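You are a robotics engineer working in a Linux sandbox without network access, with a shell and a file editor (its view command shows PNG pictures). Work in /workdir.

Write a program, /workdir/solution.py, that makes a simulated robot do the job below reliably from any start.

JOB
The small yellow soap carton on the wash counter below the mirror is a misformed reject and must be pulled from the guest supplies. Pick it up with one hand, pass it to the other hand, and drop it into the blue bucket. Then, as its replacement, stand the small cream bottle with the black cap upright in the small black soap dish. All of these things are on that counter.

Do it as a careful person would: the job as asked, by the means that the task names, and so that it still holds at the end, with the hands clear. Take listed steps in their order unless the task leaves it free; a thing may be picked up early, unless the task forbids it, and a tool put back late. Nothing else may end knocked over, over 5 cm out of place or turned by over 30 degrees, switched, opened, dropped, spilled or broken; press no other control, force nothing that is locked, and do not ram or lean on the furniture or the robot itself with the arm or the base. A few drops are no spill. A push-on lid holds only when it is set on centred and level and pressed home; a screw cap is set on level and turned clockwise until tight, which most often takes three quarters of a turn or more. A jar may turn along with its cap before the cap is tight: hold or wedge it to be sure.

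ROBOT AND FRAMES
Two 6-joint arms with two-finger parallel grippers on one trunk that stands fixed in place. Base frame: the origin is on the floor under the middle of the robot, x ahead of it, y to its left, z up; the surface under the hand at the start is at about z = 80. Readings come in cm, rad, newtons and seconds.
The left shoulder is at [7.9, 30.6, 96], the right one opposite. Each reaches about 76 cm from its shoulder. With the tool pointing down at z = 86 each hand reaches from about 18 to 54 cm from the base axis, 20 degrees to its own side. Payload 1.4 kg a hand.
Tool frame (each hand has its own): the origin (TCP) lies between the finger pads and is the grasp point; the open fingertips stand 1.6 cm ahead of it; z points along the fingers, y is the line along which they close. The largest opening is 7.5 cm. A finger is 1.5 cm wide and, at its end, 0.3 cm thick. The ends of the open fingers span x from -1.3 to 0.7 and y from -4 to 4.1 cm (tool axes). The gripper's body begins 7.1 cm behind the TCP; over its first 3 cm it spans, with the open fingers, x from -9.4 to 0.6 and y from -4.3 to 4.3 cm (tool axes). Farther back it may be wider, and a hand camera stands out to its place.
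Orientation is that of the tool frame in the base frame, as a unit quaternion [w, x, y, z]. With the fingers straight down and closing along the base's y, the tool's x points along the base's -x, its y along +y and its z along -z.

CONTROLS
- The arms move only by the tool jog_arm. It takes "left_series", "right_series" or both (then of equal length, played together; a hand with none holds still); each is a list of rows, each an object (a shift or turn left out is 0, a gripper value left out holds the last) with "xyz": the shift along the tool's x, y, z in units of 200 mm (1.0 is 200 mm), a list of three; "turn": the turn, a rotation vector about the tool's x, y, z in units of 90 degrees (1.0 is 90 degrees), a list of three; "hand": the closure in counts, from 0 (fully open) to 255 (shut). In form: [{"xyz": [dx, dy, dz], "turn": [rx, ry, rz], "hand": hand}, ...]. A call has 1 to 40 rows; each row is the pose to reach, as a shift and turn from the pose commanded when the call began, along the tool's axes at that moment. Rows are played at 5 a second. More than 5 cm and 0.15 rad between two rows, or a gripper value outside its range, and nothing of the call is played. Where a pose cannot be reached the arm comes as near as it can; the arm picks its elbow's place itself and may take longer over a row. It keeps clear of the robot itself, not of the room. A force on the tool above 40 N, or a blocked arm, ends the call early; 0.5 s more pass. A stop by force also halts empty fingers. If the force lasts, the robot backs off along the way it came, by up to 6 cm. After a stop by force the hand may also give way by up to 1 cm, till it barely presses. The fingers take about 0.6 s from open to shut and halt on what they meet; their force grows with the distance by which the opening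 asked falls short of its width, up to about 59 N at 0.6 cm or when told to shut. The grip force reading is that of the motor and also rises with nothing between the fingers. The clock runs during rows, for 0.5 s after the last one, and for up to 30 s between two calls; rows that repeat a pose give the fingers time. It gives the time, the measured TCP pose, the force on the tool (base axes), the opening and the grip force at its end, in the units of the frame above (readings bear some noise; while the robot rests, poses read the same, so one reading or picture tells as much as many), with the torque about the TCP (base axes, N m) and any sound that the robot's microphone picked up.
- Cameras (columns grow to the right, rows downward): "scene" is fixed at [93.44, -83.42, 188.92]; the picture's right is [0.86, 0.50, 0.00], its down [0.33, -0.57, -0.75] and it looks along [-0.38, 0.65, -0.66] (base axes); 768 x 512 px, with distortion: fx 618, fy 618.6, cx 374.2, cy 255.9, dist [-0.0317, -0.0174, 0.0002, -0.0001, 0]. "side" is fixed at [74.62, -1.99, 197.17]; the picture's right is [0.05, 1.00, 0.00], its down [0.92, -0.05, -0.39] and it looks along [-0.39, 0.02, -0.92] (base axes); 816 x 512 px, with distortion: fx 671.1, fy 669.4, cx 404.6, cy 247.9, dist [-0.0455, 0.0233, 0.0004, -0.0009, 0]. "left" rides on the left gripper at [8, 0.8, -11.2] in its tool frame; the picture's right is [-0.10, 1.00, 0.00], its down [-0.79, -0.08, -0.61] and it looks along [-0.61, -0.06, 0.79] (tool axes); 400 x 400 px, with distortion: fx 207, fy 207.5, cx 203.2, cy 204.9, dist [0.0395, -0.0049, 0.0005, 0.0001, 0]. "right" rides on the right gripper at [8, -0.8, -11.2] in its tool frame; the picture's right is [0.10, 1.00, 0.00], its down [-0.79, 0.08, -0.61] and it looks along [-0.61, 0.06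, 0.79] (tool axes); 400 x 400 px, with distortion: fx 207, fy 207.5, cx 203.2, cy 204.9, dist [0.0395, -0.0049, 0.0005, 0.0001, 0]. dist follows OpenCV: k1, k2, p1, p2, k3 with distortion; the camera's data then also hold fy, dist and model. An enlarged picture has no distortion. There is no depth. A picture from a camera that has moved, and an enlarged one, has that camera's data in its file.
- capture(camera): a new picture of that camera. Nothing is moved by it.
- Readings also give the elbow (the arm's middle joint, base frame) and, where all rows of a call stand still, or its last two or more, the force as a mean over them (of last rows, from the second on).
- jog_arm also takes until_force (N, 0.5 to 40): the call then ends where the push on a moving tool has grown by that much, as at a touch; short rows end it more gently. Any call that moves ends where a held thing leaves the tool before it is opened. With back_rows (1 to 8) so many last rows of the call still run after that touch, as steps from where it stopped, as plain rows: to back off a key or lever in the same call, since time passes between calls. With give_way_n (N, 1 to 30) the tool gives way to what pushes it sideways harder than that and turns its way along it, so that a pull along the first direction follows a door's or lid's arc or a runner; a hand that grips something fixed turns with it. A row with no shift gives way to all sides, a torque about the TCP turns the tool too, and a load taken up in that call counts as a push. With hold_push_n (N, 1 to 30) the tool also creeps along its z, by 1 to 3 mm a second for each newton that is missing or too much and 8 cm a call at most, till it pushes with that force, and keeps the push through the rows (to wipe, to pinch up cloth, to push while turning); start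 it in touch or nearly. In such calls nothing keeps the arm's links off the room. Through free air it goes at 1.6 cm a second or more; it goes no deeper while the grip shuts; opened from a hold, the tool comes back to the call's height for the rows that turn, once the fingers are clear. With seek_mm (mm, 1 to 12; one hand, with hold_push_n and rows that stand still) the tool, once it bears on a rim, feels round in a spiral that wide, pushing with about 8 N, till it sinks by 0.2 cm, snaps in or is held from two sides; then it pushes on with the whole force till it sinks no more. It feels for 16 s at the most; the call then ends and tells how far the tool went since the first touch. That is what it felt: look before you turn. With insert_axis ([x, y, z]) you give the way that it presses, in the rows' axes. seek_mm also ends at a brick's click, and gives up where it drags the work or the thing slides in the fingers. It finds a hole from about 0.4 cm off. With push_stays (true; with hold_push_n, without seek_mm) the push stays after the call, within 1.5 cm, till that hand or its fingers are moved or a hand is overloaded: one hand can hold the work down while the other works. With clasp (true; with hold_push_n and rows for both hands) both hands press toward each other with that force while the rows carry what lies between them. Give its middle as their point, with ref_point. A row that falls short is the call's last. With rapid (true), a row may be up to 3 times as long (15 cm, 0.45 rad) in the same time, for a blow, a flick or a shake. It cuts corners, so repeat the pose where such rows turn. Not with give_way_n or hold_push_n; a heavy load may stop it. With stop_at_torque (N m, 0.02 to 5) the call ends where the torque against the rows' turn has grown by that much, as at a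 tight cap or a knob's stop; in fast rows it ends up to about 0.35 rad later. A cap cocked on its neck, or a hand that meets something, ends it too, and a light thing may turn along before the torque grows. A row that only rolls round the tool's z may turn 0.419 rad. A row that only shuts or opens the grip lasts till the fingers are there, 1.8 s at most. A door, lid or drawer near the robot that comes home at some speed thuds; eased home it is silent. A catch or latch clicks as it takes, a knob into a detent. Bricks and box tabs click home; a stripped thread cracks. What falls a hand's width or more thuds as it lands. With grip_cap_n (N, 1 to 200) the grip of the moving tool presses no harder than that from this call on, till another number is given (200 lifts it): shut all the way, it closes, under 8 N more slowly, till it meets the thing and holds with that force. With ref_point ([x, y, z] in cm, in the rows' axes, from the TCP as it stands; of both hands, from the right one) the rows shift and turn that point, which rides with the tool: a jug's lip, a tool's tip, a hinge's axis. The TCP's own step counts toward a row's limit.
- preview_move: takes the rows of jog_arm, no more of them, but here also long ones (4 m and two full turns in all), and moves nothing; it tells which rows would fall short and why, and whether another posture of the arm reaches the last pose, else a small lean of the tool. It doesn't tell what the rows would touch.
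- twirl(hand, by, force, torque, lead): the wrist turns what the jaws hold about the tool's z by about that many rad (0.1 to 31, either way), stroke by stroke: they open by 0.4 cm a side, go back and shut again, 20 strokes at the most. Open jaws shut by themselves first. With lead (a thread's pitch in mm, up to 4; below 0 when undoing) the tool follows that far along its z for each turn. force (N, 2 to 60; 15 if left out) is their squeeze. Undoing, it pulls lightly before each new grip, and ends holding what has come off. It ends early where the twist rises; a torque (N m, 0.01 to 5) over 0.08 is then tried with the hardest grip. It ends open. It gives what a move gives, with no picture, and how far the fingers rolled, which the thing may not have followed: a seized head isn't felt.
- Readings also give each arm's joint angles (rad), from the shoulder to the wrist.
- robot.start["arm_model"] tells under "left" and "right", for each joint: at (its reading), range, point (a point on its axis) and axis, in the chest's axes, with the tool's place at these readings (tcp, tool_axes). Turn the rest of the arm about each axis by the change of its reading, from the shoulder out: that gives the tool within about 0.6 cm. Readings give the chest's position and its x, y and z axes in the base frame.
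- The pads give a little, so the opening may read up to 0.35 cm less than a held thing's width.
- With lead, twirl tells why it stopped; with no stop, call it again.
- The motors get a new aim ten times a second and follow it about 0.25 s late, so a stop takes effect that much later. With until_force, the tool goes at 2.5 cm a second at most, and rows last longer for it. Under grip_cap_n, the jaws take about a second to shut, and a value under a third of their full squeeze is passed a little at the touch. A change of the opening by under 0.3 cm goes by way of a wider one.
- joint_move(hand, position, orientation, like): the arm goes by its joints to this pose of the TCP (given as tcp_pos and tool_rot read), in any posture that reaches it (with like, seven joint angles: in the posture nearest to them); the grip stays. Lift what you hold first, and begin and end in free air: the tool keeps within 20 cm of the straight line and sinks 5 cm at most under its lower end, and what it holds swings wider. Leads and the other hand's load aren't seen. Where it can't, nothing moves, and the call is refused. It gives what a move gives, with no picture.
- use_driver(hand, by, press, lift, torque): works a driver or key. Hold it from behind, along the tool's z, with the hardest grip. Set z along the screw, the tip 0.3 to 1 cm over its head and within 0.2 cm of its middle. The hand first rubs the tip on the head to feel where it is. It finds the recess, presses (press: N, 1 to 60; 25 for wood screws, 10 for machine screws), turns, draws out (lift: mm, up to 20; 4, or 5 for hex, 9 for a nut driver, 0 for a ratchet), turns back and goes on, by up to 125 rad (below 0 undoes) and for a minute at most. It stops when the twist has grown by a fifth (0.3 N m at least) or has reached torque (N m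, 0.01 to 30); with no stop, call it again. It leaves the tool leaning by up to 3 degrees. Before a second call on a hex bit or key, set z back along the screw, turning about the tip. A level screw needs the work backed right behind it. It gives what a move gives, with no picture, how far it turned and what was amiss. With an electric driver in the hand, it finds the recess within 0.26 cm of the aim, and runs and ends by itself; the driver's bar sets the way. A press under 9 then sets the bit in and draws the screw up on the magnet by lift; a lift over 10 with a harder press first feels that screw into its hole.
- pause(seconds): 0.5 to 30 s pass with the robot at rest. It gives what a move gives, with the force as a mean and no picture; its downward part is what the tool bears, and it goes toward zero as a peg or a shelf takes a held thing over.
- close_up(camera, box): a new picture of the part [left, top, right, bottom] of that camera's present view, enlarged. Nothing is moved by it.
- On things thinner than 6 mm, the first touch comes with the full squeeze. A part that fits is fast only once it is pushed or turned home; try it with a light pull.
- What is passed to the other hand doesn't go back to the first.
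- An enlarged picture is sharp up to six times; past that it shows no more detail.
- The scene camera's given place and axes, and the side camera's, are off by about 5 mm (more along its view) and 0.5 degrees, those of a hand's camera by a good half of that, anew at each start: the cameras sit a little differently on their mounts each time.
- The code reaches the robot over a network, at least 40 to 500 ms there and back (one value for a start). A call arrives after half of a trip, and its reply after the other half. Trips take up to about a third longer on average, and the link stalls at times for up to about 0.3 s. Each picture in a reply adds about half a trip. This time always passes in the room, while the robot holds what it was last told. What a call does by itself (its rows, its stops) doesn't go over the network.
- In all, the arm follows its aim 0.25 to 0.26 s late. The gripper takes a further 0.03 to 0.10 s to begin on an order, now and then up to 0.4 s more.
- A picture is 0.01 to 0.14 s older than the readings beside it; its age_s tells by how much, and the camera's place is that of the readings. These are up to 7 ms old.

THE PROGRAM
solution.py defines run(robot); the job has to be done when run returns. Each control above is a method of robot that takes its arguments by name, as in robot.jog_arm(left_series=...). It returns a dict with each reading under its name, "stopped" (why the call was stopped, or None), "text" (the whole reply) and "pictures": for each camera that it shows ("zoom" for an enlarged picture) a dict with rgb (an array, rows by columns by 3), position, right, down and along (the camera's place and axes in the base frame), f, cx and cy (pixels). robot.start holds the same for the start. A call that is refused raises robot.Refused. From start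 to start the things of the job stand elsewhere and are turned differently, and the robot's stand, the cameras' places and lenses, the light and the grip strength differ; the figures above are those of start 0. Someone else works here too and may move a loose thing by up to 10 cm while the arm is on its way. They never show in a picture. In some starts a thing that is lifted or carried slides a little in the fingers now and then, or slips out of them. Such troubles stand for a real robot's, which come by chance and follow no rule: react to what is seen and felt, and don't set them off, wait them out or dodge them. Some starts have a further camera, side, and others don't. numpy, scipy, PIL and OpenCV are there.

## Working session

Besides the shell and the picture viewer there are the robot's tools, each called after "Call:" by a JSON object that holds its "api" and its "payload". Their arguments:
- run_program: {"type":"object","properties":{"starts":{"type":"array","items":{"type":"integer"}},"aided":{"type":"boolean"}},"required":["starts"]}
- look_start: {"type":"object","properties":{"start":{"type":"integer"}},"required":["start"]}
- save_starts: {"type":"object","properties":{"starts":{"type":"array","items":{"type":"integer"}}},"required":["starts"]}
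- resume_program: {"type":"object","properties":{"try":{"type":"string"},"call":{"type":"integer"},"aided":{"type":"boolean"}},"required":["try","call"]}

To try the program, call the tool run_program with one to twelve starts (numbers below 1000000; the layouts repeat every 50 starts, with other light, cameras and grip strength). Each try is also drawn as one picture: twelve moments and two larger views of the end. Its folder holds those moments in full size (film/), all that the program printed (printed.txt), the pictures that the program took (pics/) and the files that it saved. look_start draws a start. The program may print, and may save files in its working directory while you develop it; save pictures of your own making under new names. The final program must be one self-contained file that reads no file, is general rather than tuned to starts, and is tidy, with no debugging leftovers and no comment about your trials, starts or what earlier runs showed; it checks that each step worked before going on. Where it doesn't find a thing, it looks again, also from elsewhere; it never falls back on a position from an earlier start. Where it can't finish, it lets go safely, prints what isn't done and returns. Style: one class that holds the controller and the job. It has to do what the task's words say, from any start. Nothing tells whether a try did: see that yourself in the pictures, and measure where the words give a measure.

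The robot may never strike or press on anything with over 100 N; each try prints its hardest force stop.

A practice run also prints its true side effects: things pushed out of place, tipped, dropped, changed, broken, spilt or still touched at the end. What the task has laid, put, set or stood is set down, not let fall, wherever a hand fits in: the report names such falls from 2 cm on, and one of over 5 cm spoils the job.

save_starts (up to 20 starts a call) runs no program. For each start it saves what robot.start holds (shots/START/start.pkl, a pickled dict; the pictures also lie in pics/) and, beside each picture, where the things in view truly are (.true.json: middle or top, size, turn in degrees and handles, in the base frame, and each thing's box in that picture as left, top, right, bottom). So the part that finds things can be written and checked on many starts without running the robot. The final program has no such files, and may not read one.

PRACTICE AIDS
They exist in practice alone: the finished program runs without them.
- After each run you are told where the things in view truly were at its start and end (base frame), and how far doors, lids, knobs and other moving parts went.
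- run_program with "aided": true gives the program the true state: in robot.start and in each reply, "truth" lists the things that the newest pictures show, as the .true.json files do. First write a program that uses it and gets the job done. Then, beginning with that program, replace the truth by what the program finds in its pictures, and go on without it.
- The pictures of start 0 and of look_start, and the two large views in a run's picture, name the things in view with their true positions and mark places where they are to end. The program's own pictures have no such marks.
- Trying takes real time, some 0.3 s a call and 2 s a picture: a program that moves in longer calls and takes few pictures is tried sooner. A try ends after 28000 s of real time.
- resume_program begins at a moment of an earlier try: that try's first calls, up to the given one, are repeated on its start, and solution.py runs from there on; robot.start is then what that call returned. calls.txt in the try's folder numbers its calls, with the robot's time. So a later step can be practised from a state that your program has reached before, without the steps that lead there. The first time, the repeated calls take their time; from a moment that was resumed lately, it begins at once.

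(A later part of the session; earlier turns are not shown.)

```bash
cd /workdir && sed -n 1,520p core.py
```

```text
"""Hand the reject soap carton over into the bucket, then stand the bottle in the soap dish.

Lengths are in cm and angles in rad. A pose is a pair (position, rotation matrix) in the base frame.
"""
import cv2
import numpy as np
from scipy.spatial.transform import Rotation

COUNTER = 80.0
WORK_AREA = np.array([[32.0, -50.0], [78.0, 38.0]])
WALLS = np.array([84.0, 60.0])                            # the arms stay short of this x and this y
TRUNK = np.array([[2.0, 0.0, 88.0], [12.0, 40.0, 4.0]])   # middle and half size of the beam that bears the arms
UP = np.array([0.0, 0.0, 1.0])
HANDS = ("left", "right")
OTHER = {"left": "right", "right": "left"}

# The arm: yaw, shoulder, elbow, wrist pitch, wrist yaw, roll.
SHOULDER = {"left": np.array([6.0, 30.0, 96.0]), "right": np.array([6.0, -30.0, 96.0])}
LIMITS = np.array([[-2.5, 2.5], [-1.53, 2.05], [-9.0, 3.05], [-1.53, 1.53], [-1.53, 1.53], [-2.05, 2.05]])
UPPER_ARM, FOREARM, FOREARM_BEND, WRIST_LINK = 26.4, 25.23, 0.2403, 7.4
WRIST_TO_TCP = np.array([4.4, 0.0, 16.62])
PLAY = np.array([0.003, 0.009, 0.005, 0.007, 0.004, 0.006])   # by how much friction holds each joint back
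CAMERA_RAY = np.array([-0.58, 0.0, 0.81])                     # from a hand's camera to its fingertips
OPEN = 7.5
GRIP_FORCE = 25.0
ASKEW = 0.3                                                   # a grip more askew than this only serves to fetch a thing
TAKING_GAP = 4.6
TAKING_WAY = 9.5                                              # how far back the taking hand stops to look
DISCORD = 2.5                                                 # allowance for the two arms' readings to disagree
MOST_ASTRAY = {"left": 6.0, "right": 3.5}                     # how far off they can be at all
PARK = {"left": ([24.0, 42.0, 106.0], 0.0, 0.45), "right": ([32.0, -32.0, 106.0], 0.35, 0.45)}
MEETING = np.array([51.0, -11.0, 89.0])   # low over a part of the counter that both hands reach
LOOKOUTS = [([42.0, -18.0, 104.0], 0.6, 0.45), ([28.0, -45.0, 104.0], 0.2, 0.45), ([50.0, -28.0, 104.0], 1.2, 0.5)]

# The things, each about its own middle.
CARTON = np.array([6.0, 4.2, 1.7])
DRUMS = {"bottle": (1.55, 1.55, 4.65), "dish": (5.4, 5.4, 0.8), "bucket": (10.3, 15.0, 13.3)}
DISH_FLOOR = 0.5
BUCKET_WALL = 2.6                                      # with an allowance on either side
UPRIGHT = 2                                            # which of a thing's axes is vertical as it usually rests
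FALLEN = {"carton": [1, 0], "bottle": [0]}             # and which may be after a fall

# Planes of a prepared picture.
LIGHT, WARM, GREEN, YELLOW, BLUE, DARK, BLACK, COOL, GROUND, DEPTH = range(10)


def turn(axis, angle):
    """Rotation matrices about a named axis."""
    angle = np.asarray(angle, float)
    i = "xyz".index(axis)
    j, k = (i + 1) % 3, (i + 2) % 3
    R = np.zeros(angle.shape + (3, 3))
    R[..., i, i] = 1.0
    R[..., j, j] = R[..., k, k] = np.cos(angle)
    R[..., k, j] = np.sin(angle)
    R[..., j, k] = -R[..., k, j]
    return R


def exp(vector):
    return Rotation.from_rotvec(vector).as_matrix()


def log(R):
    return Rotation.from_matrix(R).as_rotvec()


def back(R):
    return np.swapaxes(R, -1, -2)


def rotate(R, v):
    return (R @ np.asarray(v, float)[..., None])[..., 0]


def compose(a, b):
    return a[0] + rotate(a[1], b[0]), a[1] @ b[1]


def invert(a):
    return -rotate(back(a[1]), a[0]), back(a[1])


def shifted(pose, by):
    return pose[0] + by, pose[1]


def apart(a, b):
    """The distance and the angle between two poses."""
    return np.linalg.norm(a[0] - b[0]), np.linalg.norm(log(a[1].T @ b[1]))


def line(a, b, t):
    """The poses at fractions t of the straight way from one pose to another."""
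    return a[0] + t[:, None] * (b[0] - a[0]), a[1] @ exp(t[:, None] * log(a[1].T @ b[1]))


def sideways(a, b):
    """The level distance between two poses."""
    return np.linalg.norm((a[0] - b[0])[:2])


def grid(*axes):
    return [g.ravel() for g in np.meshgrid(*axes, indexing="ij")]


def ramp(x, low, high):
    return np.clip((x - low) / (high - low), 0.0, 1.0)


def eased(count):
    """Steps from 0 to 1 that begin and end gently."""
    t = np.linspace(0.0, 1.0, count)
    return t * t * (3 - 2 * t)


def tool_frame(heading, pitch, roll=0.0):
    """The tool leaning by pitch from straight down toward a heading."""
    return turn("z", heading) @ turn("y", np.pi - np.asarray(pitch)) @ turn("z", roll)


def bearing(v):
    return np.arctan2(v[..., 1], v[..., 0])


def standing(name, pose):
    return (name == "bottle") & (pose[1][..., 2, 2] > 0.7)


def way_off(tool, behind):
    """The way from a grip into free air: backward from a standing bottle, else upward."""
    ahead = turn("z", bearing(tool[1][..., 2]))[..., 0]
    return np.where(np.asarray(behind)[..., None], 2.5 * UP - 8.0 * ahead, 6.5 * UP)


def forward(shoulder, q):
    """The tool pose at joint angles q, and the shoulder, elbow and wrist on the way to it."""
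    yaw = turn("z", q[..., 0])
    link = yaw @ turn("y", q[..., 1:4].sum(-1))
    root = shoulder + 2.0 * yaw[..., 0]
    elbow = root + UPPER_ARM * (yaw @ turn("y", q[..., 1]))[..., 2]
    wrist = elbow + FOREARM * (yaw @ turn("y", q[..., 1] + q[..., 2] - FOREARM_BEND))[..., 2]
    R = link @ turn("x", q[..., 4]) @ turn("z", q[..., 5])
    return (wrist + WRIST_LINK * link[..., 2] + R @ WRIST_TO_TCP, R), (root, elbow, wrist, link)


def inverse(shoulder, pose, nearest=False):
    """Joint angles for tool poses; where one is out of reach they lie outside the limits, or else come nearest."""
    w = pose[0] - pose[1] @ WRIST_TO_TCP - shoulder
    yaw = bearing(w)
    M = turn("z", -yaw) @ pose[1]
    pitch = np.arctan2(M[..., 0, 2], M[..., 2, 2]) % (2 * np.pi)
    r = np.hypot(w[..., 0], w[..., 1]) - 2.0 - WRIST_LINK * np.sin(pitch)
    z = w[..., 2] - WRIST_LINK * np.cos(pitch)
    cosine = (r * r + z * z - UPPER_ARM ** 2 - FOREARM ** 2) / (2 * UPPER_ARM * FOREARM)
    cosine = np.minimum(cosine, 0.985) if nearest else cosine
    bend = np.arccos(np.clip(cosine, -1, 1))
    lift = np.arctan2(r, z) - np.arctan2(FOREARM * np.sin(bend), UPPER_ARM + FOREARM * np.cos(bend))
    elbow = bend + FOREARM_BEND - np.sqrt(2 * np.maximum(cosine - 1, 0.0))
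    wrist = -np.arcsin(np.clip(M[..., 1, 2], -1, 1)), np.arctan2(M[..., 1, 0], M[..., 1, 1])
    return np.stack([yaw, lift, elbow, pitch - lift - elbow, *wrist], -1)


def slack(q):
    """How far an arm is from its joints' limits and from full stretch, as a length."""
    bend = q[..., 2] - FOREARM_BEND
    to_limit = np.minimum(q - LIMITS[:, 0], LIMITS[:, 1] - q).min(-1)
    return np.minimum(30.0 * to_limit - 1.2, 13.0 * bend * np.abs(bend) - 0.6)


def hand_balls(gap):
    """Balls (x, y, z, radius) that fill the gripper and its camera, in the tool frame."""
    balls = []
    for z, r, rear, count in ((1.3, 0.3, -0.8, 3), (0.7, 0.36, -1.3, 3), (0.0, 0.45, -1.9, 3), (-0.8, 0.58, -2.6, 3),
                              (-1.9, 0.75, -3.5, 3), (-3.4, 1.05, -4.9, 3), (-5.6, 1.55, -9.7, 5)):
        balls += [(x, s * (gap / 2 + r - 0.1), z, r) for x in np.linspace(0.6 - r, rear + r, count) for s in (-1, 1)]
    balls += [(x, y, -8.0, 1.8) for x in (-1.0, -4.4, -7.8) for y in (-2.8, 0.0, 2.8)]
    balls += [(-4.4, 0.0, z, 3.3) for z in (-10.5, -13.5, -16.6)] + [(-8.2, 0.0, -10.0, 1.9)]
    balls += [(x, 0.0, -12.0, 1.1) for x in (0.0, 2.0, 4.0, 6.0)] + [(8.6, 0.0, -12.0, 2.0)]
    return np.array(balls)


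def arm_balls(shoulder, q, hand):
    """Middles and radii of balls that fill an arm whose hand is made of the given balls."""
    (p, R), (root, elbow, wrist, link) = forward(shoulder, q)
    head = np.array([[-5.6, 0.0, 7.4], [-2.5, 0.0, 3.0], [0.0, 0.0, 0.0]])
    parts = [p[..., None, :] + hand[:, :3] @ back(R), wrist[..., None, :] + head @ back(link)]
    for a, b, steps in ((wrist, elbow, (0.2, 0.4, 0.6, 0.8, 1.0)), (elbow, root, (0.25, 0.5))):
        parts.append(a[..., None, :] + np.array(steps)[:, None] * (b - a)[..., None, :])
    return np.concatenate(parts, -2), np.r_[hand[:, 3], 4.0, 3.8, 4.2, [4.6] * 5, 4.2, 4.2]


def thing_balls(name, pose):
    """Balls that fill the carton or the bottle."""
    if name == "carton":
        local = np.array([[x, y, 0.0, 1.0] for x in (-2.2, -0.7, 0.7, 2.2) for y in (-1.3, 0.0, 1.3)])
    else:
        local = np.array([[0.0, 0.0, z, 1.7] for z in np.linspace(-3.3, 3.3, 7)])
    return np.c_[pose[0] + local[:, :3] @ pose[1].T, local[:, 3]]


def between(a, b):
    """The least gap between two sets of balls, each given as middles and radii."""
    square = np.square(a[0]).sum(-1)[..., None] + np.square(b[0]).sum(-1)[..., None, :] - 2.0 * a[0] @ back(b[0])
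    return (np.sqrt(np.maximum(square, 0.0)) - a[1][:, None] - b[1]).min((-1, -2))


def outside(excess):
    return np.linalg.norm(np.maximum(excess, 0.0), axis=-1) + np.minimum(excess.max(-1), 0.0)


def distance(points, name, pose):
    """Signed distance of points from a thing."""
    local = (points - pose[0]) @ pose[1]
    if name == "carton":
        return outside(np.abs(local) - CARTON / 2)
    foot, top, half = DRUMS[name]
    radial = np.hypot(local[..., 0], local[..., 1]) - foot - (top - foot) * ramp(local[..., 2], -half, half)
    if name == "bucket":
        radial = np.maximum(radial, -radial - BUCKET_WALL)
    return outside(np.stack([radial, np.abs(local[..., 2]) - half], -1))


def drum(foot, top, z0, z1, n=20):
    a = np.arange(n) * 2 * np.pi / n
    return np.concatenate([np.c_[r * np.cos(a), r * np.sin(a), np.full(n, z)] for r, z in ((foot, z0), (top, z1))])


def finger_tip(sign):
    """The corners of an open finger's end, in the tool frame."""
    sections = (1.12, 0.47, -0.58, 0.3), (-1.98, 0.52, -3.23, 1.2)
    return np.array([[x, sign * (OPEN / 2 + t), z]
                     for z, front, rear, thick in sections for x in (front, rear) for t in (0.0, thick)])


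CORNERS = np.array(grid(*[(-0.5, 0.5)] * 3)).T * CARTON

# Convex parts of each thing: corners, the plane that is higher inside than outside (None: any edge), and weight.
PARTS = {
    "carton": [(CORNERS, YELLOW, 1.0)],
    "carton from near": [(CORNERS, YELLOW, 0.5), (CORNERS, None, 0.5)],
    "dish": [(drum(4.5, 5.35, -0.8, 0.7, 32), DARK, 0.55), (drum(5.35, 5.35, 0.55, 0.75, 32), None, 0.45)],
    "bucket": [(drum(9.3, 13.4, -13.3, 13.1, 32), BLUE, 1.0)],
    "bottle": [(drum(1.17, 1.17, 3.2, 4.62), BLACK, 0.48), (drum(1.55, 1.55, -3.52, 1.03), None, 0.27),
               (drum(1.5, 1.55, -4.55, 1.03), None, 0.17), (drum(1.35, 1.35, -4.4, -3.55), COOL, 0.08)],
    "bottle from above": [(drum(1.4, 1.2, 1.0, 4.65), DARK, 0.6), (drum(1.48, 1.48, -4.55, 1.1), None, 0.3),
                          (drum(1.4, 1.4, -4.5, -3.5), COOL, 0.1)],
    "fingers": [(finger_tip(1), None, 0.5), (finger_tip(-1), None, 0.5)],
}
BAND = {"carton": 0.55, "bottle": 0.45, "dish": 0.6, "bucket": 1.5, "fingers": 0.25}
FOOTPRINT = {"carton": 5.0, "bottle": 3.5, "dish": 7.0}
SURE = {"carton": 0.43, "bottle": 0.3, "dish": 0.35, "bucket": 0.35, "fingers": 0.3}
PLAIN = {"carton": 0.75, "bottle": 0.5, "dish": 0.6, "bucket": 0.7}


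def project(view, points):
    """Column, row and depth of points in a picture."""
    d = (points - view["position"]) @ view["axes"]
    depth = np.maximum(d[..., 2:], 0.5)
    return np.concatenate([view["centre"] + view["f"] * d[..., :2] / depth, depth], -1)


def sample(view, at):
    return cv2.remap(view["planes"], at[..., :2].astype(np.float32), None, cv2.INTER_LINEAR)


def outline(corners, count, directions):
    """Evenly spaced points on the hull of projected corners, and the outward normals there."""
    a = np.arange(directions) * 2 * np.pi / directions
    farthest = (corners[..., :2] @ np.array([np.cos(a), np.sin(a)])).argmax(1)
    hull = np.take_along_axis(corners, farthest[..., None], 1)
    edge = np.roll(hull, -1, 1) - hull
    length = np.linalg.norm(edge[..., :2], axis=-1) + 1e-6
    end = length.cumsum(1)
    at = end[:, -1:] * (np.arange(count) + 0.5) / count
    i = np.arange(len(corners))[:, None], (end[:, None, :] < at[..., None]).sum(-1)
    along = edge[i] / length[i][..., None]
    return hull[i] + along * (at - end[i] + length[i])[..., None], along[..., [1, 0, 2]] * [1, -1, 0]


def parts(view, name, R):
    """The parts by which a thing that is turned so is known in a picture."""
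    if name == "carton" and view.get("near"):   # seen at a slant, its glossy faces lose their colour
        return PARTS["carton from near"]
    steep = name == "bottle" and R[2, 2] > 0.7 and view["position"][2] > COUNTER + 22.0
    return PARTS["bottle from above" if steep else name]


def match(view, name, poses, band, fine=True):
    """How well a picture shows a thing's outline at each of the poses, from 0 to 1."""
    total, detail = 0.0, (48, 64) if fine else (20, 16)
    for corners, plane, weight in parts(view, name, poses[1][0]):
        at, normal = outline(project(view, poses[0][:, None] + corners @ back(poses[1])), *detail)
        step = normal * np.maximum(band * view["f"] / at[..., 2:], 1.2)
        inner, outer = sample(view, at - step), sample(view, at + step)
        seen = np.minimum(inner[..., DEPTH], outer[..., DEPTH]) > at[..., 2] * (name != "fingers")
        if plane is None:
            rise = np.linalg.norm((inner - outer)[..., :3] * (3.0, 7.0, 12.0), axis=-1) ** 2
            rise = rise / (1.0 + rise)
        else:
            rise = inner[..., plane] - outer[..., plane]
        rise, half = rise * seen, seen.shape[1] // 2
        paired = np.minimum(rise, np.roll(rise, half, 1)).sum(1) / ((seen & np.roll(seen, half, 1)).sum(1) + 1.0)
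        share = seen.mean(1) / (0.7 * seen.mean(1) + 0.3)
        total = total + weight * share * (0.5 * rise.sum(1) / (seen.sum(1) + 1.0) + 0.5 * paired)
    return total


def grounded(view, name, places):
    """How surely there is counter around each of the places, from 0 to 1."""
    if name not in FOOTPRINT:
        return np.ones(len(places))
    ring = drum(FOOTPRINT[name], FOOTPRINT[name] + 1.5, COUNTER, COUNTER, 10)
    at = project(view, places[:, None] * [1, 1, 0] + ring)
    around = sample(view, at)
    seen = around[..., DEPTH] > at[..., 2]
    return ramp((around[..., GROUND] * seen).sum(1) / (seen.sum(1) + 1.0), 0.15, 0.5)


def silhouette(view, points, shape):
    """The pixels within the hull of some points."""
    hull = cv2.convexHull(project(view, points)[:, :2].astype(np.int32))
    return cv2.fillConvexPoly(np.zeros(shape, np.uint8), hull, 1) > 0


def colours(rgb):
    """Lightness, warmth and greenness, on a scale on which shade changes only the first."""
    r, g, b = np.moveaxis(np.log(cv2.GaussianBlur(rgb.astype(np.float32), (0, 0), 0.9) + 10.0), -1, 0)
    return np.dstack([(r + g + b) / 3, r - b, g - 0.7 * r - 0.3 * b])


def counter_tone(view, colour):
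    """The counter's own colour in a picture, and whether enough of the counter is in view to tell."""
    v, u = grid(np.arange(0, colour.shape[0], 6), np.arange(0, colour.shape[1], 6))
    rays = np.c_[(np.c_[u, v] - view["centre"]) / view["f"], np.ones(len(u))] @ view["axes"].T
    hits = view["position"] + rays * ((COUNTER - view["position"][2]) / np.minimum(rays[:, 2:], -1e-6))
    on_counter = (np.abs(hits[:, 0] - 60.0) < 18.0) & (np.abs(hits[:, 1]) < 52.0)
    enough = on_counter.sum() > 300
    samples = colour[v, u][on_counter | ~enough]
    samples = samples[samples[:, LIGHT] >= np.percentile(samples[:, LIGHT], 25)]
    return np.median(samples[samples[:, WARM] >= np.percentile(samples[:, WARM], 50)], 0), enough


def cues(colour):
    """The planes by which the things are told from the counter, from colours relative to the counter's."""
    light, warm, green = np.moveaxis(colour, -1, 0)
    blue = ramp(-warm, 0.5, 0.75)
    not_red = ramp(green, -0.1, -0.05)
    lit = ramp(light + 3.0 * np.maximum(warm, 0.0), -1.1, -0.8)
    yellow = ramp(green, 0.02, 0.07) * ramp(warm, -0.35, -0.2) * lit
    dark = ramp(-light - 2.0 * warm, 0.4, 1.2) * (1.0 - blue) * not_red
    black = ramp(-light, 0.45, 1.35) * (1.0 - blue) * ramp(cv2.GaussianBlur(green, (0, 0), 1.2), -0.18, -0.08)
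    cool = ramp(2.0 * green - warm, 0.08, 0.35) * (1.0 - blue) * ramp(-light, -0.2, 0.1)
    ground = ramp(warm, -0.28, -0.14) * ramp(light, -1.0, -0.7) * not_red
    return [light, warm, green, yellow, blue, dark, black, cool, ground]


def counter_edge(view):
    """How far ahead the counter begins."""
    steps = np.arange(26.0, 56.0, 0.5)
    x, y = grid(steps, np.arange(-46.0, 0.0, 2.0))
    at = project(view, np.c_[x, y, 0 * x + COUNTER]).reshape(len(steps), -1, 3)
    there = sample(view, at)
    seen = there[..., DEPTH] > at[..., 2]
    ground = (there[..., GROUND] * seen).sum(1) / (seen.sum(1) + 1e-6)
    return steps[np.convolve(ground, np.repeat([1.0, -1.0], 8), "valid").argmax() + 6]


def rests(name, up):
    """The height and the orientations in which a thing rests on the counter with that axis of it vertical."""
    face = (turn("y", np.pi / 2), turn("x", np.pi / 2), np.eye(3))[up]
    if name == "carton":
        return COUNTER + CARTON[up] / 2, turn("z", np.arange(8) * np.pi / 8) @ face
    return COUNTER + DRUMS[name][up], turn("z", np.arange(1 if up == UPRIGHT else 20) * np.pi / 10) @ face


def vertical(pose):
    return np.abs(pose[1][2]).argmax()


def scan(view, name, area, up):
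    """The few poses on the counter at which a thing's outline matches best; a low hand misjudges their height."""
    height, turns = rests(name, up)
    low = view["position"][2] < COUNTER + 20.0
    heights = height + (np.arange(-2.8, 3.6, 0.7) - view["astray"][2] if low else np.zeros(1))
    x, y, z, k = grid(*(np.arange(*ends, 1.3 * BAND[name]) for ends in area.T), heights, np.arange(len(turns)))
    P, R = np.c_[x, y, z], turns[k]
    corners, plane, _ = parts(view, name, R[0])[0]
    likely = np.pad(cv2.dilate(view["planes"][..., plane], np.ones((9, 9))) > 0.3, 1)
    u, v = np.clip(project(view, P + R @ corners.mean(0))[:, :2] + 1, 0, np.array(likely.shape[::-1]) - 1).astype(int).T
    P, R = P[likely[v, u]], R[likely[v, u]]
    score = np.zeros(len(P))
    for i in range(0, len(P), 5000):
        part = slice(i, i + 5000)
        score[part] = match(view, name, (P[part], R[part]), BAND[name], False) * grounded(view, name, P[part])
    found = []
    while len(found) < 3 and len(P) and score.max() > 0.08:
        i = score.argmax()
        found.append((P[i], R[i]))
        score[np.linalg.norm(P[:, :2] - P[i, :2], axis=1) < 7 * BAND[name]] = 0.0
    return found


def consensus(matches):
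    """The pose on which the matches of several pictures agree best, and how strongly they support it."""
    best = 0.0, None
    for score, _, pose in (result for found in matches for result in found):
        near = [[(s, other[0]) for s, _, other in found
                 if apart(pose, other)[0] < 3.0 and vertical(pose) == vertical(other)] for found in matches]
        scores, places = zip(*(some[0] for some in near if some))
        weights = np.maximum(np.array(scores) - 0.2, 1e-6)
        support = score + 0.6 * (weights.sum() - weights.max())
        if support > best[0]:
            best = support, (np.r_[np.average(places, 0, weights)[:2], pose[0][2]], pose[1])
    return best


def nearest_twin(pose, model):
    """Of the poses in which the carton looks the same, the one nearest to the model."""
    twins = [pose[1] * signs for signs in ((1, 1, 1), (1, -1, -1), (-1, 1, -1), (-1, -1, 1))]
    return pose[0], max(twins, key=lambda R: np.trace(R.T @ model[1]))


class Job:
    """The controller of both arms, and the job that they do. A step that fails raises RuntimeError."""

    def __init__(self, robot):
        self.robot = robot
        self.rng = np.random.default_rng(0)
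        self.cameras = robot.start["pictures"]
        self.fixed = [camera for camera in self.cameras if camera not in HANDS]
        self.pose, self.gap = {}, {}
        self.mount = {side: np.zeros(3) for side in HANDS}    # where each hand camera truly sits, from its given place
        self.astray = {side: np.zeros(3) for side in HANDS}   # how far each arm's readings lie off the fixed cameras'
        self.tone = {}                                        # by camera: the counter's colour
        self.things = {}                                      # poses of the things on the counter
        self.held = {}                                        # by hand: a thing's name and its pose in the tool frame
        self.width = {}                                       # by hand: the opening at which it holds that thing
        self.lost = set()                                     # things that are not where they were
        self.poor_views = []                                  # orientations in which a hand has failed to see a thing
        self.edge = WORK_AREA[0, 0]                           # where the counter begins
        self.drag = {side: np.zeros(6) for side in HANDS}     # by how much each joint's command leads it
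        self.way_out = {}                                     # by hand: the place to back off to from close work
        self.offers = 0                                       # tries to pass the carton since it was last picked up
        self.regrips = 0
        self.heard = ""
        self.ready = self.passed = self.discarded = self.placed = False
        self.read(robot.start)

    def read(self, reply):
        for side in HANDS:
            w, x, y, z = reply[side + "_tool_rot"]
            self.pose[side] = reply[side + "_tcp_pos"] - self.astray[side], Rotation.from_quat([x, y, z, w]).as_matrix()
            self.gap[side] = reply[side + "_gripper_width"]
        self.heard += str(reply.get("heard", ""))

    def align(self, side, offset):
        """Note that an arm's readings put things off by so much from where the fixed cameras put them.

        Returns as much of the offset as is credible. The left arm is first taken to err like the right.
        """
        offset = np.clip(self.astray[side] + offset, -MOST_ASTRAY[side], MOST_ASTRAY[side]) - self.astray[side]
        for hand in HANDS if side == "right" and not self.passed else [side]:
            self.astray[hand] = self.astray[hand] + offset
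            self.pose[hand] = shifted(self.pose[hand], -offset)
        return offset

    def station(self, side, position, heading, pitch):
        """A pose that is given in an arm's own readings."""
        return position - self.astray[side], tool_frame(heading, pitch)

    def shoulder(self, side):
        return SHOULDER[side] - self.astray[side]

    def joints(self, side, pose):
        return inverse(self.shoulder(side), pose)

    def arm(self, side, q, hand):
        return arm_balls(self.shoulder(side), q, hand)

    # ---- seeing ----

    def lens(self, camera, picture):
        position, astray = np.array(picture["position"]), self.astray.get(camera)
        if camera in HANDS:
            position = position - astray + self.pose[camera][1] @ self.mount[camera]
        return {"camera": camera, "position": position, "astray": astray, "f": picture["f"],
                "centre": np.array([picture["cx"], picture["cy"]]),
                "axes": np.array([picture["right"], picture["down"], picture["along"]]).T}

    def picture(self, camera):
        """An undistorted picture: a hand camera's whole view, or the work area from a fixed camera."""
        height, width = self.cameras[camera]["rgb"].shape[:2]
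        box = [0, 0, width, height]
        if camera in self.fixed:
            corners = np.array(grid(WORK_AREA[:, 0], WORK_AREA[:, 1], (COUNTER, COUNTER + 15.0))).T
            at = project(self.lens(camera, self.cameras[camera]), corners)
            box = np.clip(np.r_[at.min(0)[:2], at.max(0)[:2]], 0, [width, height] * 2).astype(int).tolist()
        return self.robot.close_up(camera=camera, box=box)["pictures"]["zoom"]

    def view(self, camera, picture, sought, discord=0.0):
        """A picture prepared for matching, with the depth of whatever may hide the thing sought.

        The other arm is taken to lie off its readings by the discord.
        """
        view = self.lens(camera, picture)
        colour = colours(picture["rgb"])
        tone, enough = counter_tone(view, colour)
        if camera not in self.tone or enough and tone[WARM] > self.tone[camera][WARM] - 0.08:
            self.tone[camera] = tone
        planes = cues(colour - self.tone[camera])
        if camera in HANDS:
            planes[YELLOW] = cv2.morphologyEx(planes[YELLOW], cv2.MORPH_CLOSE, np.ones((15, 5)))
        balls = []
        for side in HANDS:
            hand = self.hand(side, self.gap[side], [sought])
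            if side == camera:
                balls.append(np.c_[self.pose[side][0] + hand[:, :3] @ self.pose[side][1].T, hand[:, 3] + 0.1])
            else:
                middles, radii = self.arm(side, self.joints(side, self.pose[side]), hand)
```

```bash
cd /workdir && sed -n 520,960p core.py
```

```text
                middles, radii = self.arm(side, self.joints(side, self.pose[side]), hand)
                balls.append(np.c_[middles + discord, radii + (0.3 if camera in HANDS else 1.0)])
        if camera in HANDS and sought != "bottle" and "bottle" in self.things:
            balls.append(thing_balls("bottle", self.things["bottle"]))
        balls = np.concatenate(balls)
        at = project(view, balls[:, :3])
        depth = np.full(colour.shape[:2], 1000.0, np.float32)
        for i in np.argsort(-at[:, 2]):
            if at[i, 2] > balls[i, 3] + 0.5:
                radius = round(view["f"] * balls[i, 3] / at[i, 2])
                cv2.circle(depth, at[i, :2].round().astype(int).tolist(), radius, at[i, 2], -1)
        if sought != "bucket" and "bucket" in self.things and camera in self.fixed:
            middle = self.things["bucket"][0]
            hidden = silhouette(view, middle + drum(9.5, 15.0, -13.3, 13.3), depth.shape)
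            depth[hidden] = np.minimum(depth[hidden], project(view, middle + 6.0 * UP)[2])
        if sought != "dish" and self.over_dish(sought):
            planes[GROUND][silhouette(view, self.things["dish"][0] + drum(6.5, 6.5, -0.8, 0.8), depth.shape)] = 1.0
        view["planes"] = np.dstack(planes + [depth]).astype(np.float32)
        return view

    def watched(self, places):
        """Whether each of the places is well within the picture of a fixed camera."""
        pictures = [(camera, self.cameras[camera]) for camera in self.fixed]
        at = [project(self.lens(*pair), places)[:, :2] / pair[1]["rgb"].shape[1::-1] for pair in pictures]
        return (np.abs(np.array(at) - 0.5).max(-1) < 0.44).any(0)

    def fit(self, view, name, pose, spread, prior, axes=np.eye(3), pivot=None, rounds=12):
        """Refine a pose by shifts along the axes and turns about them; returns its match and the pose.

        Turns about the first two axes swing the thing round the pivot, as a leaning hand's camera would show it,
        so the pose is returned twice: as it is seen, and without that swing.
        """
        pivot = pose[0] if pivot is None else pivot

        def poses(x):
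            swing = exp(x[:, 3:] * [1, 1, 0] @ axes.T)
            spin = exp(x[:, 3:] * [0, 0, 1] @ axes.T)
            return pivot + rotate(swing, pose[0] + x[:, :3] @ axes.T - pivot), swing @ spin @ pose[1]

        mean, cov = np.zeros(6), np.diag(np.square(spread))
        for i in range(rounds):
            x = self.rng.multivariate_normal(mean, cov, 20 * rounds)
            band = BAND[name] * max(0.82 ** i, 0.25)
            merit = 60.0 * match(view, name, poses(x), band) - 0.5 * np.square(x / np.array(prior)).sum(1)
            best = x[np.argsort(-merit)[:3 * rounds]]
            cov = 0.2 * cov + 0.9 * (best - mean).T @ (best - mean) / len(best)
            mean = best.mean(0)
        P, R = poses(np.array([mean, mean * [1, 1, 1, 0, 0, 1]]))
        return match(view, name, (P[:1], R[:1]), 0.7 * BAND[name])[0], (P[0], R[0]), (P[1], R[1])

    def refine(self, view, name, pose):
        """Fit a thing that rests on the counter near a pose."""
        band, spin = BAND[name], 0.15 * (name == "carton" or pose[1][2, 2] < 0.7)
        if view["camera"] not in HANDS:
            return self.fit(view, name, pose, [1.5 * band, 1.5 * band, 0, 0, 0, spin], [9.0] * 6, rounds=6)
        p, R = self.pose[view["camera"]]
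        spread, prior = [band, band, 0.4, 0.025, 0.04, spin], [3.0, 3.0, 0.5, 0.025, 0.06, 1.0]
        return self.fit(view, name, pose, spread, prior, turn("z", bearing(R[:, 1])), p)

    def detect(self, view, name, reach):
        """Matches of a thing on the counter, as fit gives them, best first.

        A thing whose place is known is sought within reach of it, and any other all over the counter.
        """
        area = np.array([[self.edge - 1.0, WORK_AREA[0, 1]], [self.edge + 34.0, WORK_AREA[1, 1]]])
        found, ups, last = [], [UPRIGHT], self.things.get(name)
        if name in self.lost:
            ups += FALLEN.get(name, [])
        elif last:
            found = [self.refine(view, name, last)]
            ups = [vertical(last)] * bool(found[0][0] < PLAIN[name])
            area = np.clip(last[0][:2] + np.array([[-reach], [reach]]), *area)
        for pose in [pose for up in ups for pose in scan(view, name, area, up)]:
            score, seen, level = self.refine(view, name, pose)
            doubt = 0.03 + 0.005 * max(apart(last, level)[0] - 12.0, 0.0) if last else 0.0
            found.append((score * grounded(view, name, seen[0][None])[0] - doubt, seen, level))
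        return sorted(found, key=lambda result: -result[0])

    def survey(self, names=("bucket", "dish", "bottle", "carton"), hands=()):
        """Bring the places of the things on the counter up to date; returns the names of those seen."""
        pictures = {camera: self.picture(camera) for camera in [*self.fixed, *hands]}
        away = [name for name, _ in self.held.values()] + ["carton"] * self.discarded
        seen = set()
        for name in [name for name in names if name not in away]:
            support, pose = consensus([self.detect(self.view(camera, picture, name), name, 13.0)
                                       for camera, picture in pictures.items()])
            if support < SURE[name]:
                continue
            if name in self.things and name not in self.lost:
                if apart(pose, self.things[name])[0] < 3.0:
                    pose = self.things[name]
                elif support < SURE[name] + 0.12:
                    continue
            self.things[name] = pose
            self.lost.discard(name)
            seen.add(name)
        return seen

    def find(self, name):
        """Whether a thing is on the counter, looking also from elsewhere if need be."""
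        if name not in self.lost and name in self.survey():
            return True
        self.lost.add(name)
        if "left" not in self.held and self.ready:
            self.park("left")
        for lookout in [PARK["right"]] + LOOKOUTS:
            pose = self.station("right", *lookout)
            if self.room("right", self.joints("right", pose)) > 3.0:
                self.travel("right", pose)
                if self.survey([name], ["right"]):
                    return True
        return False

    def require(self, name):
        if not self.find(name):
            raise LookupError(f"the {name} is nowhere to be seen")

    def miss(self, side, name):
        """Give up a step because a hand does not see a thing; the next try will prefer another view."""
        self.lost.add(name)
        self.poor_views.append(self.pose[side][1])
        raise RuntimeError(f"the {side} hand does not see the {name} where it was")

    def mistrust(self, turns):
        """How near each of a hand's orientations is to those in which a hand has failed to see a thing."""
        return sum(np.exp(-np.square(log(R.T @ turns) / 0.2).sum(-1)) for R in self.poor_views)

    def sight(self, side, name, reach=5.5):
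        """A thing on the counter as a hand's camera sees it; moving to that pose cancels the arm's own errors."""
        old = self.things[name]
        self.lost.discard(name)
        score, seen, level = self.detect(self.view(side, self.picture(side), name), name, reach)[0]
        if score < SURE[name]:
            self.miss(side, name)
        if name == "carton":
            seen, level = nearest_twin(seen, old), nearest_twin(level, old)
        self.things[name] = level
        return seen

    def track(self, side, picture, name, pose, scale=1.0):
        """The match and the pose of a thing in a hand's picture, close to a pose at which it was seen before."""
        other = OTHER[side]
        view = self.view(side, picture, name, pose[0] - self.carried(other)[0] if other in self.held else 0.0)
        spread = scale * np.repeat([0.4, 0.025], 3)
        return self.fit(dict(view, near=True), name, pose, spread, 1.3 * spread)[:2]

    def offered(self, side, picture):
        """The carton in the other hand as this hand's camera sees it: sought across the view first, then in depth."""
        def best(pose, shifts, scale):
            found = [self.track(side, picture, "carton", shifted(pose, shift), scale) for shift in shifts]
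            return max(found, key=lambda result: result[0])

        read, lens = self.carried(OTHER[side]), self.lens(side, picture)
        across, down = grid((0.0, -2.0, 2.0, -4.0, 4.0), (0.0, -2.0, 2.0))
        _, seen = best(read, np.c_[across, down] @ lens["axes"].T[:2], 2.0)
        ray = (seen[0] - lens["position"]) / np.linalg.norm(seen[0] - lens["position"])
        _, seen = best((seen[0], read[1]), np.arange(-3.0, 4.6, 1.5)[:, None] * ray, 1.5)
        score, seen = best(seen, np.zeros((2, 3)), 1.0)
        if score < SURE["carton"]:
            self.miss(side, "carton")
        return seen

    def inspect(self, side):
        """Measure how a thing lies in the hand; returns whether it has clearly slid, and whether swung.

        A bottle that points at the camera can't be measured, nor the swing of a carton that shows only its edge.
        """
        name, grip = self.held[side]
        if name == "bottle" and abs(grip[1][:, 2] @ CAMERA_RAY) > 0.65:
            return False, False
        view = self.view(side, self.picture(side), name)
        tool, best, found = self.pose[side], SURE[name] - 0.08, grip
        across, lean = (1.0, 0.03) if name == "carton" else (0.0, 0.06)

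        def measure(slide, swing, swung=0.0):
            start = compose(tool, (np.zeros(3), turn("y", swung)))
            axes = start[1] @ turn("y", np.arctan2(grip[1][0, 2], grip[1][2, 2]))
            spread = np.array([max(across * slide, 0.2), 0.15, slide, lean, swing, 0.03])
            score, seen, _ = self.fit(view, name, compose(start, grip), spread, 1.25 * spread, axes, tool[0])
            return score, compose(invert(tool), seen)

        for slide, swing, enough in ((0.25, 0.04, PLAIN[name] + 0.1), (1.2, 0.04, SURE[name]), (1.0, 0.25, 0.0)):
            score, seen = measure(slide, swing)
            if score > best + 0.08:
                best, found = score, seen
            if best > enough:
                break
        if name == "carton" and best < PLAIN[name] and abs(grip[1][1, 2]) < 0.7:
            best = max(best + 0.12, PLAIN[name] - 0.1)
            for score, seen in [measure(1.2, 0.08, swung) for swung in np.linspace(-1.5, 1.5, 11)]:
                if score > best and abs(seen[1][:, 2] @ CAMERA_RAY) > 0.3:   # a glossy face may pass for an unseen one
                    best, found = score, seen
        if name == "bottle" and apart(grip, found)[1] < 0.3:   # the picture is no judge of a small lean
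            found = found[0], grip[1]
        self.held[side] = name, found
        slide, swing = apart(grip, found)
        return slide > 1.2, swing > 0.4

    def calibrate(self, side, earlier):
        """Find where a hand's camera sits from its open fingers, which stay dark while the background changes."""
        picture = self.picture(side)
        self.view(side, picture, "fingers")
        tone = self.tone[side]
        view = self.view(side, dict(picture, rgb=np.maximum(picture["rgb"], earlier["rgb"])), "fingers")
        self.tone[side] = tone
        p, R = self.pose[side]
        score, seen, _ = self.fit(view, "fingers", (p, R), [0.4, 0.4, 0.4, 0, 0, 0], [1.0] * 6, R)
        if score > SURE["fingers"]:
            self.mount[side] = (p - seen[0]) @ R

    # ---- planning ----

    def hand(self, side, gap, skip=()):
        """Balls that fill a hand and what it holds."""
        if side in self.held and self.held[side][0] not in skip:
            return np.r_[hand_balls(gap), thing_balls(*self.held[side])]
        return hand_balls(gap)

    def room(self, side, q, gap=None, skip=()):
        """How much room an arm has at joint angles q, in cm; nearness to a joint's limit counts as want of room."""
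        room = np.atleast_1d(slack(q))
        near = room > -3.0
        hand = self.hand(side, self.gap[side] if gap is None else gap, skip)
        middles, radii = self.arm(side, np.atleast_2d(q)[near], hand)
        gaps = [outside(np.abs(middles - TRUNK[0]) - TRUNK[1]), (WALLS - middles[..., :2]).min(-1)]
        gaps += [distance(middles, name, pose) for name, pose in self.things.items() if name not in skip]
        height = middles[..., 2] - radii - COUNTER + 1.8 * (radii < 0.6) * ("counter" in skip)
        least = np.minimum(np.min(gaps, 0) - radii, np.minimum(2.0 * height + 1.0, height + 2.0)).min(-1)
        other = OTHER[side]
        if other not in skip:
            rival = self.arm(other, self.joints(other, self.pose[other]), self.hand(other, self.gap[other]))
            least = np.minimum(least, between((middles, radii), rival) - DISCORD)
        room[near] = np.minimum(room[near], least)
        return room.reshape(q.shape[:-1])

    def search(self, merit, low, high, count=3000):
        """The point of a box at which a merit is highest, and that merit."""
        low, high = np.array(low, float), np.array(high, float)
        x = self.rng.uniform(low, high, (count, len(low)))
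        for i in range(6):
            top = x[np.argsort(-merit(x))[:25]]
            noise = self.rng.normal(size=(300, len(low))) * (high - low) * 0.08 * 0.7 ** i
            x = np.r_[top, np.clip(top.repeat(12, 0) + noise, low, high)]
        value = merit(x)
        return x[value.argmax()], value.max()

    def carton_grips(self):
        """Grips on the carton, near one end so that the other stays free, and how well each is liked.

        Fingers that shut on it askew turn it square; across its length they have little room for that.
        """
        p, R = self.things["carton"]
        up = vertical((p, R))
        level, skews = [k for k in range(3) if k != up], (-0.7, -0.55, -0.4, -0.2, 0.0, 0.2, 0.4, 0.55, 0.7)
        ahead, sign, skew, pitch = grid(level, (-1.0, 1.0), skews, np.radians(np.arange(10, 56, 5)))
        u = R.T[ahead] * sign[:, None]
        wide = CARTON[3 - up - ahead] > 5.0
        heading = bearing(u) + np.where(wide, np.clip(0.5 * skew, -0.2, 0.2), skew)
        to_end = np.maximum(0.5 * CARTON[ahead] - 2.0, 0.0) * np.where(np.abs(skew) > ASKEW, 0.5, 1.0)
        behind = 0.25 * np.cos(pitch) + 0.9 * np.sin(pitch)
        height = np.maximum(1.6 * np.cos(pitch) + 0.6 * np.sin(pitch) + 0.2, CARTON[up] - 0.8) - CARTON[up] / 2
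        places = p - to_end[:, None] * u - behind[:, None] * turn("z", heading)[..., 0] + height[:, None] * UP
        return (places, tool_frame(heading, pitch)), -0.8 * wide - 1.5 * np.abs(pitch - 0.6) - 7.0 * np.abs(skew)

    def bottle_grips(self, side):
        """Grips on the bottle's body, and how well each is liked.

        One that stands is taken at a lean at which the hand also reaches the dish; one that lies, so as to stand it up.
        """
        p, R = self.things["bottle"]
        if standing("bottle", (p, R)):
            headings = np.radians(np.arange(-110, 111, 5))
            heading, pitch = grid(headings, np.radians(np.arange(25, 66, 2.5)))
            tools = p - 0.5 * UP - 0.2 * turn("z", heading)[..., 0], tool_frame(heading, pitch)
            liking = -2.0 * np.abs(pitch - 0.75) - 0.3 * np.abs(heading - bearing(p - SHOULDER[side]))
            if side == "right" and self.discarded and "dish" in self.things:
                reach = slack(self.joints(side, (self.things["dish"][0] + 7.5 * UP, tools[1])))
                reach = np.tile(reach.reshape(len(headings), -1).max(0), len(headings))
                liking += 0.2 * np.minimum(reach, 7.0) + 2.0 * np.minimum(reach, 2.5)
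            return tools, liking
        pitches = np.radians(np.arange(-48, 49, 4))
        pitch, roll, skew, lean = grid(pitches, (0.0, np.pi), (-0.3, 0.0, 0.3), (-0.2, 0.0, 0.2))
        Q = turn("z", bearing(-R[:, 2]) + skew) @ turn("x", lean) @ tool_frame(0.0, pitch, roll)
        height = 1.6 * np.cos(pitch) + 0.6 * np.abs(np.sin(pitch)) + 2.2 * np.abs(lean) - 1.3
        handy = np.exp(-np.square((pitch - np.where(roll, 0.56, 0.77)) / 0.12))
        liking = 2.5 * handy - 6.0 * np.abs(skew) - 12.0 * np.abs(lean)
        return (p + 0.3 * R[:, 2] + np.maximum(height, 0.0)[:, None] * UP, Q), liking

    def opening(self, name):
        """How wide a hand opens for a thing: fully, but for a bottle that lies."""
        return 5.4 if name == "bottle" and name in self.things and not standing(name, self.things[name]) else OPEN

    def grip_room(self, side, name, tool, way, skip=()):
        """The least room that a hand has on its way to a grip; its fingers may touch what the thing rests on."""
        if self.over_dish(name):
            skip = (*skip, "dish")
        joints = [self.joints(side, shifted(tool, k * way)) for k in (0.0, 0.5, 1.0)]
        return np.min([self.room(side, q, self.opening(name), (name, "counter", *skip)) for q in joints], 0)

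    def over_dish(self, name):
        return {name, "dish"} <= set(self.things) and sideways(self.things[name], self.things["dish"]) < 6.5

    def best_grip(self, side, name, skip=()):
        """The tool pose by which to take a thing from the counter, the way off it, and the room that it has."""
        tools, liking = self.carton_grips() if name == "carton" else self.bottle_grips(side)
        ways = way_off(tools, standing(name, self.things[name])) * np.ones((len(liking), 1))
        room = self.grip_room(side, name, tools, ways, skip)
        liking = liking - self.mistrust(tools[1])
        i = (np.minimum(room, 3.7) + 3.0 * np.minimum(room, 1.0) + 0.1 * np.minimum(room, 6.0) + liking).argmax()
        return (tools[0][i], tools[1][i]), ways[i], room[i]

    def picker(self, name):
        """The hand that is meant to pick a thing up; once passed, the carton does not go back to the right."""
        return "left" if name == "carton" and self.passed else "right"

    def choose(self, name):
        """Which hand is to pick up which thing, so as to get at the one named.

        A bottle that stands in the way is moved first, and the left hand fetches what the right cannot get at.
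        """
        side = self.picker(name)
        room = self.best_grip(side, name, HANDS)[2]
        if room < 1.0:
            better = max(room + 0.5, 0.0)
            if self.best_grip(side, name, (*HANDS, "bottle"))[2] > better:
                return self.choose("bottle")
            if room < 0.0 < self.best_grip("left", name, HANDS)[2]:
                return "left", name
        return side, name

    def free_spot(self, side):
        """A pose in which to leave a held thing on the counter; a bottle stands, or else lies ready to be stood up."""
        name, grip = self.held[side]
        here = compose(self.pose[side], grip)[0]
        faces = np.r_[turn("x", np.arange(4) * np.pi / 2), turn("y", [np.pi / 2, -np.pi / 2])]
        half = CARTON / 2 if name == "carton" else np.array(DRUMS[name])
        needed = []   # the balls of the arm that has yet to pick up the carton
        if name == "bottle" and "carton" in self.things:
            picker = self.picker("carton")
            tool, way, _ = self.best_grip(picker, "carton", (*HANDS, "bottle"))
            needed = [self.arm(picker, self.joints(picker, shifted(tool, k * way)), hand_balls(OPEN)) for k in (0, 1)]

        def poses(x):
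            R = turn("z", x[:, 2]) @ faces[x[:, 3].astype(int)]
            return np.c_[x[:, :2], COUNTER + np.abs(R[:, 2]) @ half], R

        def merit(x):
            P, R = rest = poses(x)
            tool, stands = compose(rest, invert(grip)), standing(name, rest)
            above = slack(self.joints(side, shifted(tool, 3.0 * UP)))
            room = np.minimum(self.grip_room(side, name, tool, way_off(tool, stands)), above)
            if name == "bottle":
                again = slack(self.joints("right", (P + 6.5 * UP, tool_frame(bearing(-R[..., 2]), 0.77))))
                liking = np.where(stands, 5.0, 0.3 * np.minimum(again, 4.0) + 9.0 * R[:, 2, 2])
            else:
                liking = COUNTER - P[:, 2]
            space = np.min([distance(P, other, pose) for other, pose in self.things.items()], 0)
            value = np.minimum(room, 3.5) + 6.0 * np.minimum(room, 0.8)
            value += 0.3 * np.minimum(space, 15.0) + 2.0 * np.minimum(space, 5.0)
            for balls in needed:
                value += 0.5 * np.minimum(between((P[:, None], half[2:]), balls), 6.0)
            return value + liking + 1.5 * self.watched(P) - 0.05 * np.linalg.norm(P - here, axis=1)

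        x, _ = self.search(merit, [self.edge + 8.0, -42.0, -np.pi, 0.0], [self.edge + 21.0, -2.0, np.pi, 5.99], 8000)
        P, R = poses(x[None])
        return P[0], R[0]

    def takes(self, giver):
        """Grips in the carton's frame by which the other hand can take it across its thickness, and their merits."""
        flip, angle, x, y = grid((-0.5, 0.5), np.arange(24) / 12, np.linspace(-2.1, 2.1, 7), np.linspace(-1.2, 1.2, 5))
        P = np.c_[x, y, 0 * x]
        R = turn("z", np.pi * angle) @ turn("y", np.pi / 2) @ turn("z", np.pi * flip)
        p, Q = invert(self.held[giver][1])
        giving = np.r_[hand_balls(self.gap[giver]), hand_balls(OPEN)]
        taking = np.r_[hand_balls(TAKING_GAP), hand_balls(CARTON[2])]
        room = between((P[:, None] + taking[:, :3] @ back(R), taking[:, 3] - 0.06 * np.minimum(taking[:, 2], 0.0)),
                       (p + giving[:, :3] @ Q.T, giving[:, 3] - 0.06 * np.minimum(giving[:, 2], 0.0)))
        pad = np.array([[a, 0.0, z] for z, rear in ((1.5, -0.6), (0.3, -1.2), (-0.9, -1.6)) for a in (0.4, rear)])
        cover = ramp((CARTON / 2 - np.abs(P[:, None] + pad @ back(R)))[..., :2].min(-1), -0.3, 0.3).mean(-1)
        merit = 3.0 * np.minimum(room, 1.0) + 3.0 * cover
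        keep = [i + merit[i:i + 35].argmax() for i in range(0, len(merit), 35)]
        keep = [i for i in keep if room[i] > min(0.5, room.max() - 0.1)]
        return (P[keep], R[keep]), merit[keep] - merit.max()

    def meeting(self, giver):
        """Where the hands meet: the giver's pose, and the taker's grip in the carton's frame."""
        taker, grip = OTHER[giver], self.held[giver][1]
        takes, quality = self.takes(giver)

        def poses(x):
            R = tool_frame(x[:, 3], x[:, 4], x[:, 5])
            give = x[:, :3] - R @ grip[0], R
            k = x[:, 6].astype(int)
            return give, compose(compose(give, grip), (takes[0][k], takes[1][k])), k

        def merit(x):
            give, take, k = poses(x)
            arms = [(giver, give), (taker, take), (giver, shifted(give, -6.0 * give[1][..., 2])),
                    (taker, shifted(take, -TAKING_WAY * take[1][..., 2] - 1.5 * UP))]
            joints = [self.joints(side, pose) for side, pose in arms]
            room = np.min([slack(q) for q in joints], 0) - 2.5
            good = np.argsort(-room)[:400]
            room -= 20.0
            rooms = [self.room(side, q[good], skip=HANDS) for (side, _), q in zip(arms, joints)]
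            limbs = [self.arm(side, q[good], hand_balls(0.0)[-12:]) for (side, _), q in zip(arms[:2], joints)]
            room[good] = np.min(rooms + [between(*limbs), room[good] + 20.0], 0)
            value = np.minimum(room, 4.5) + quality[k] - self.mistrust(take[1])
            value -= np.abs(x[:, :3] - MEETING) @ [0.2, 0.14, 0.2]
            for name in ("bottle", "dish"):
                if name in self.things:
                    value -= 0.25 * np.maximum(10.0 - np.linalg.norm(x[:, :2] - self.things[name][0][:2], axis=1), 0.0)
            return value

        low, high = [47.0, -24.0, 86.0, -0.3, 0.3, -2.0, 0.0], [60.0, 8.0, 124.0, 2.2, 2.0, 2.0, len(quality) - 0.01]
        x, value = self.search(merit, low, high, 40000)
        give, _, k = poses(x[None])
        if value < -6.0:
            raise RuntimeError("the hands cannot meet")
        return (give[0][0], give[1][0]), (takes[0][k[0]], takes[1][k[0]])

    def over_bucket(self, side, lowest):
        """A pose in which a hand holds its thing low over the bucket, at least so far above the bucket's middle."""
        def poses(x):
            R = tool_frame(x[:, 3], x[:, 4], x[:, 5])
            return self.things["bucket"][0] + x[:, :3] - R @ self.held[side][1][0], R

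        def merit(x):
            tool = poses(x)
            room = self.room(side, self.joints(side, tool), OPEN)
            value = 2.0 * np.minimum(room, 3.5) + np.minimum(room, 4.5) + 0.15 * np.minimum(room, 7.0)
            return value - 0.4 * x[:, 2] - 0.04 * np.square(x[:, :2]).sum(1) - 3.0 * np.abs(tool[1][:, 2, 1])

        x, _ = self.search(merit, [-4.0, -4.0, lowest, -1.2, 0.2, -0.5], [4.0, 4.0, 28.0, 0.6, 1.4, 0.5])
        P, R = poses(x[None])
        return P[0], R[0]

    # ---- moving ----

    def jog(self, side, rows, **options):
        """One call of the arm; checks that it ran to its end and that nothing held was lost."""
        try:
```

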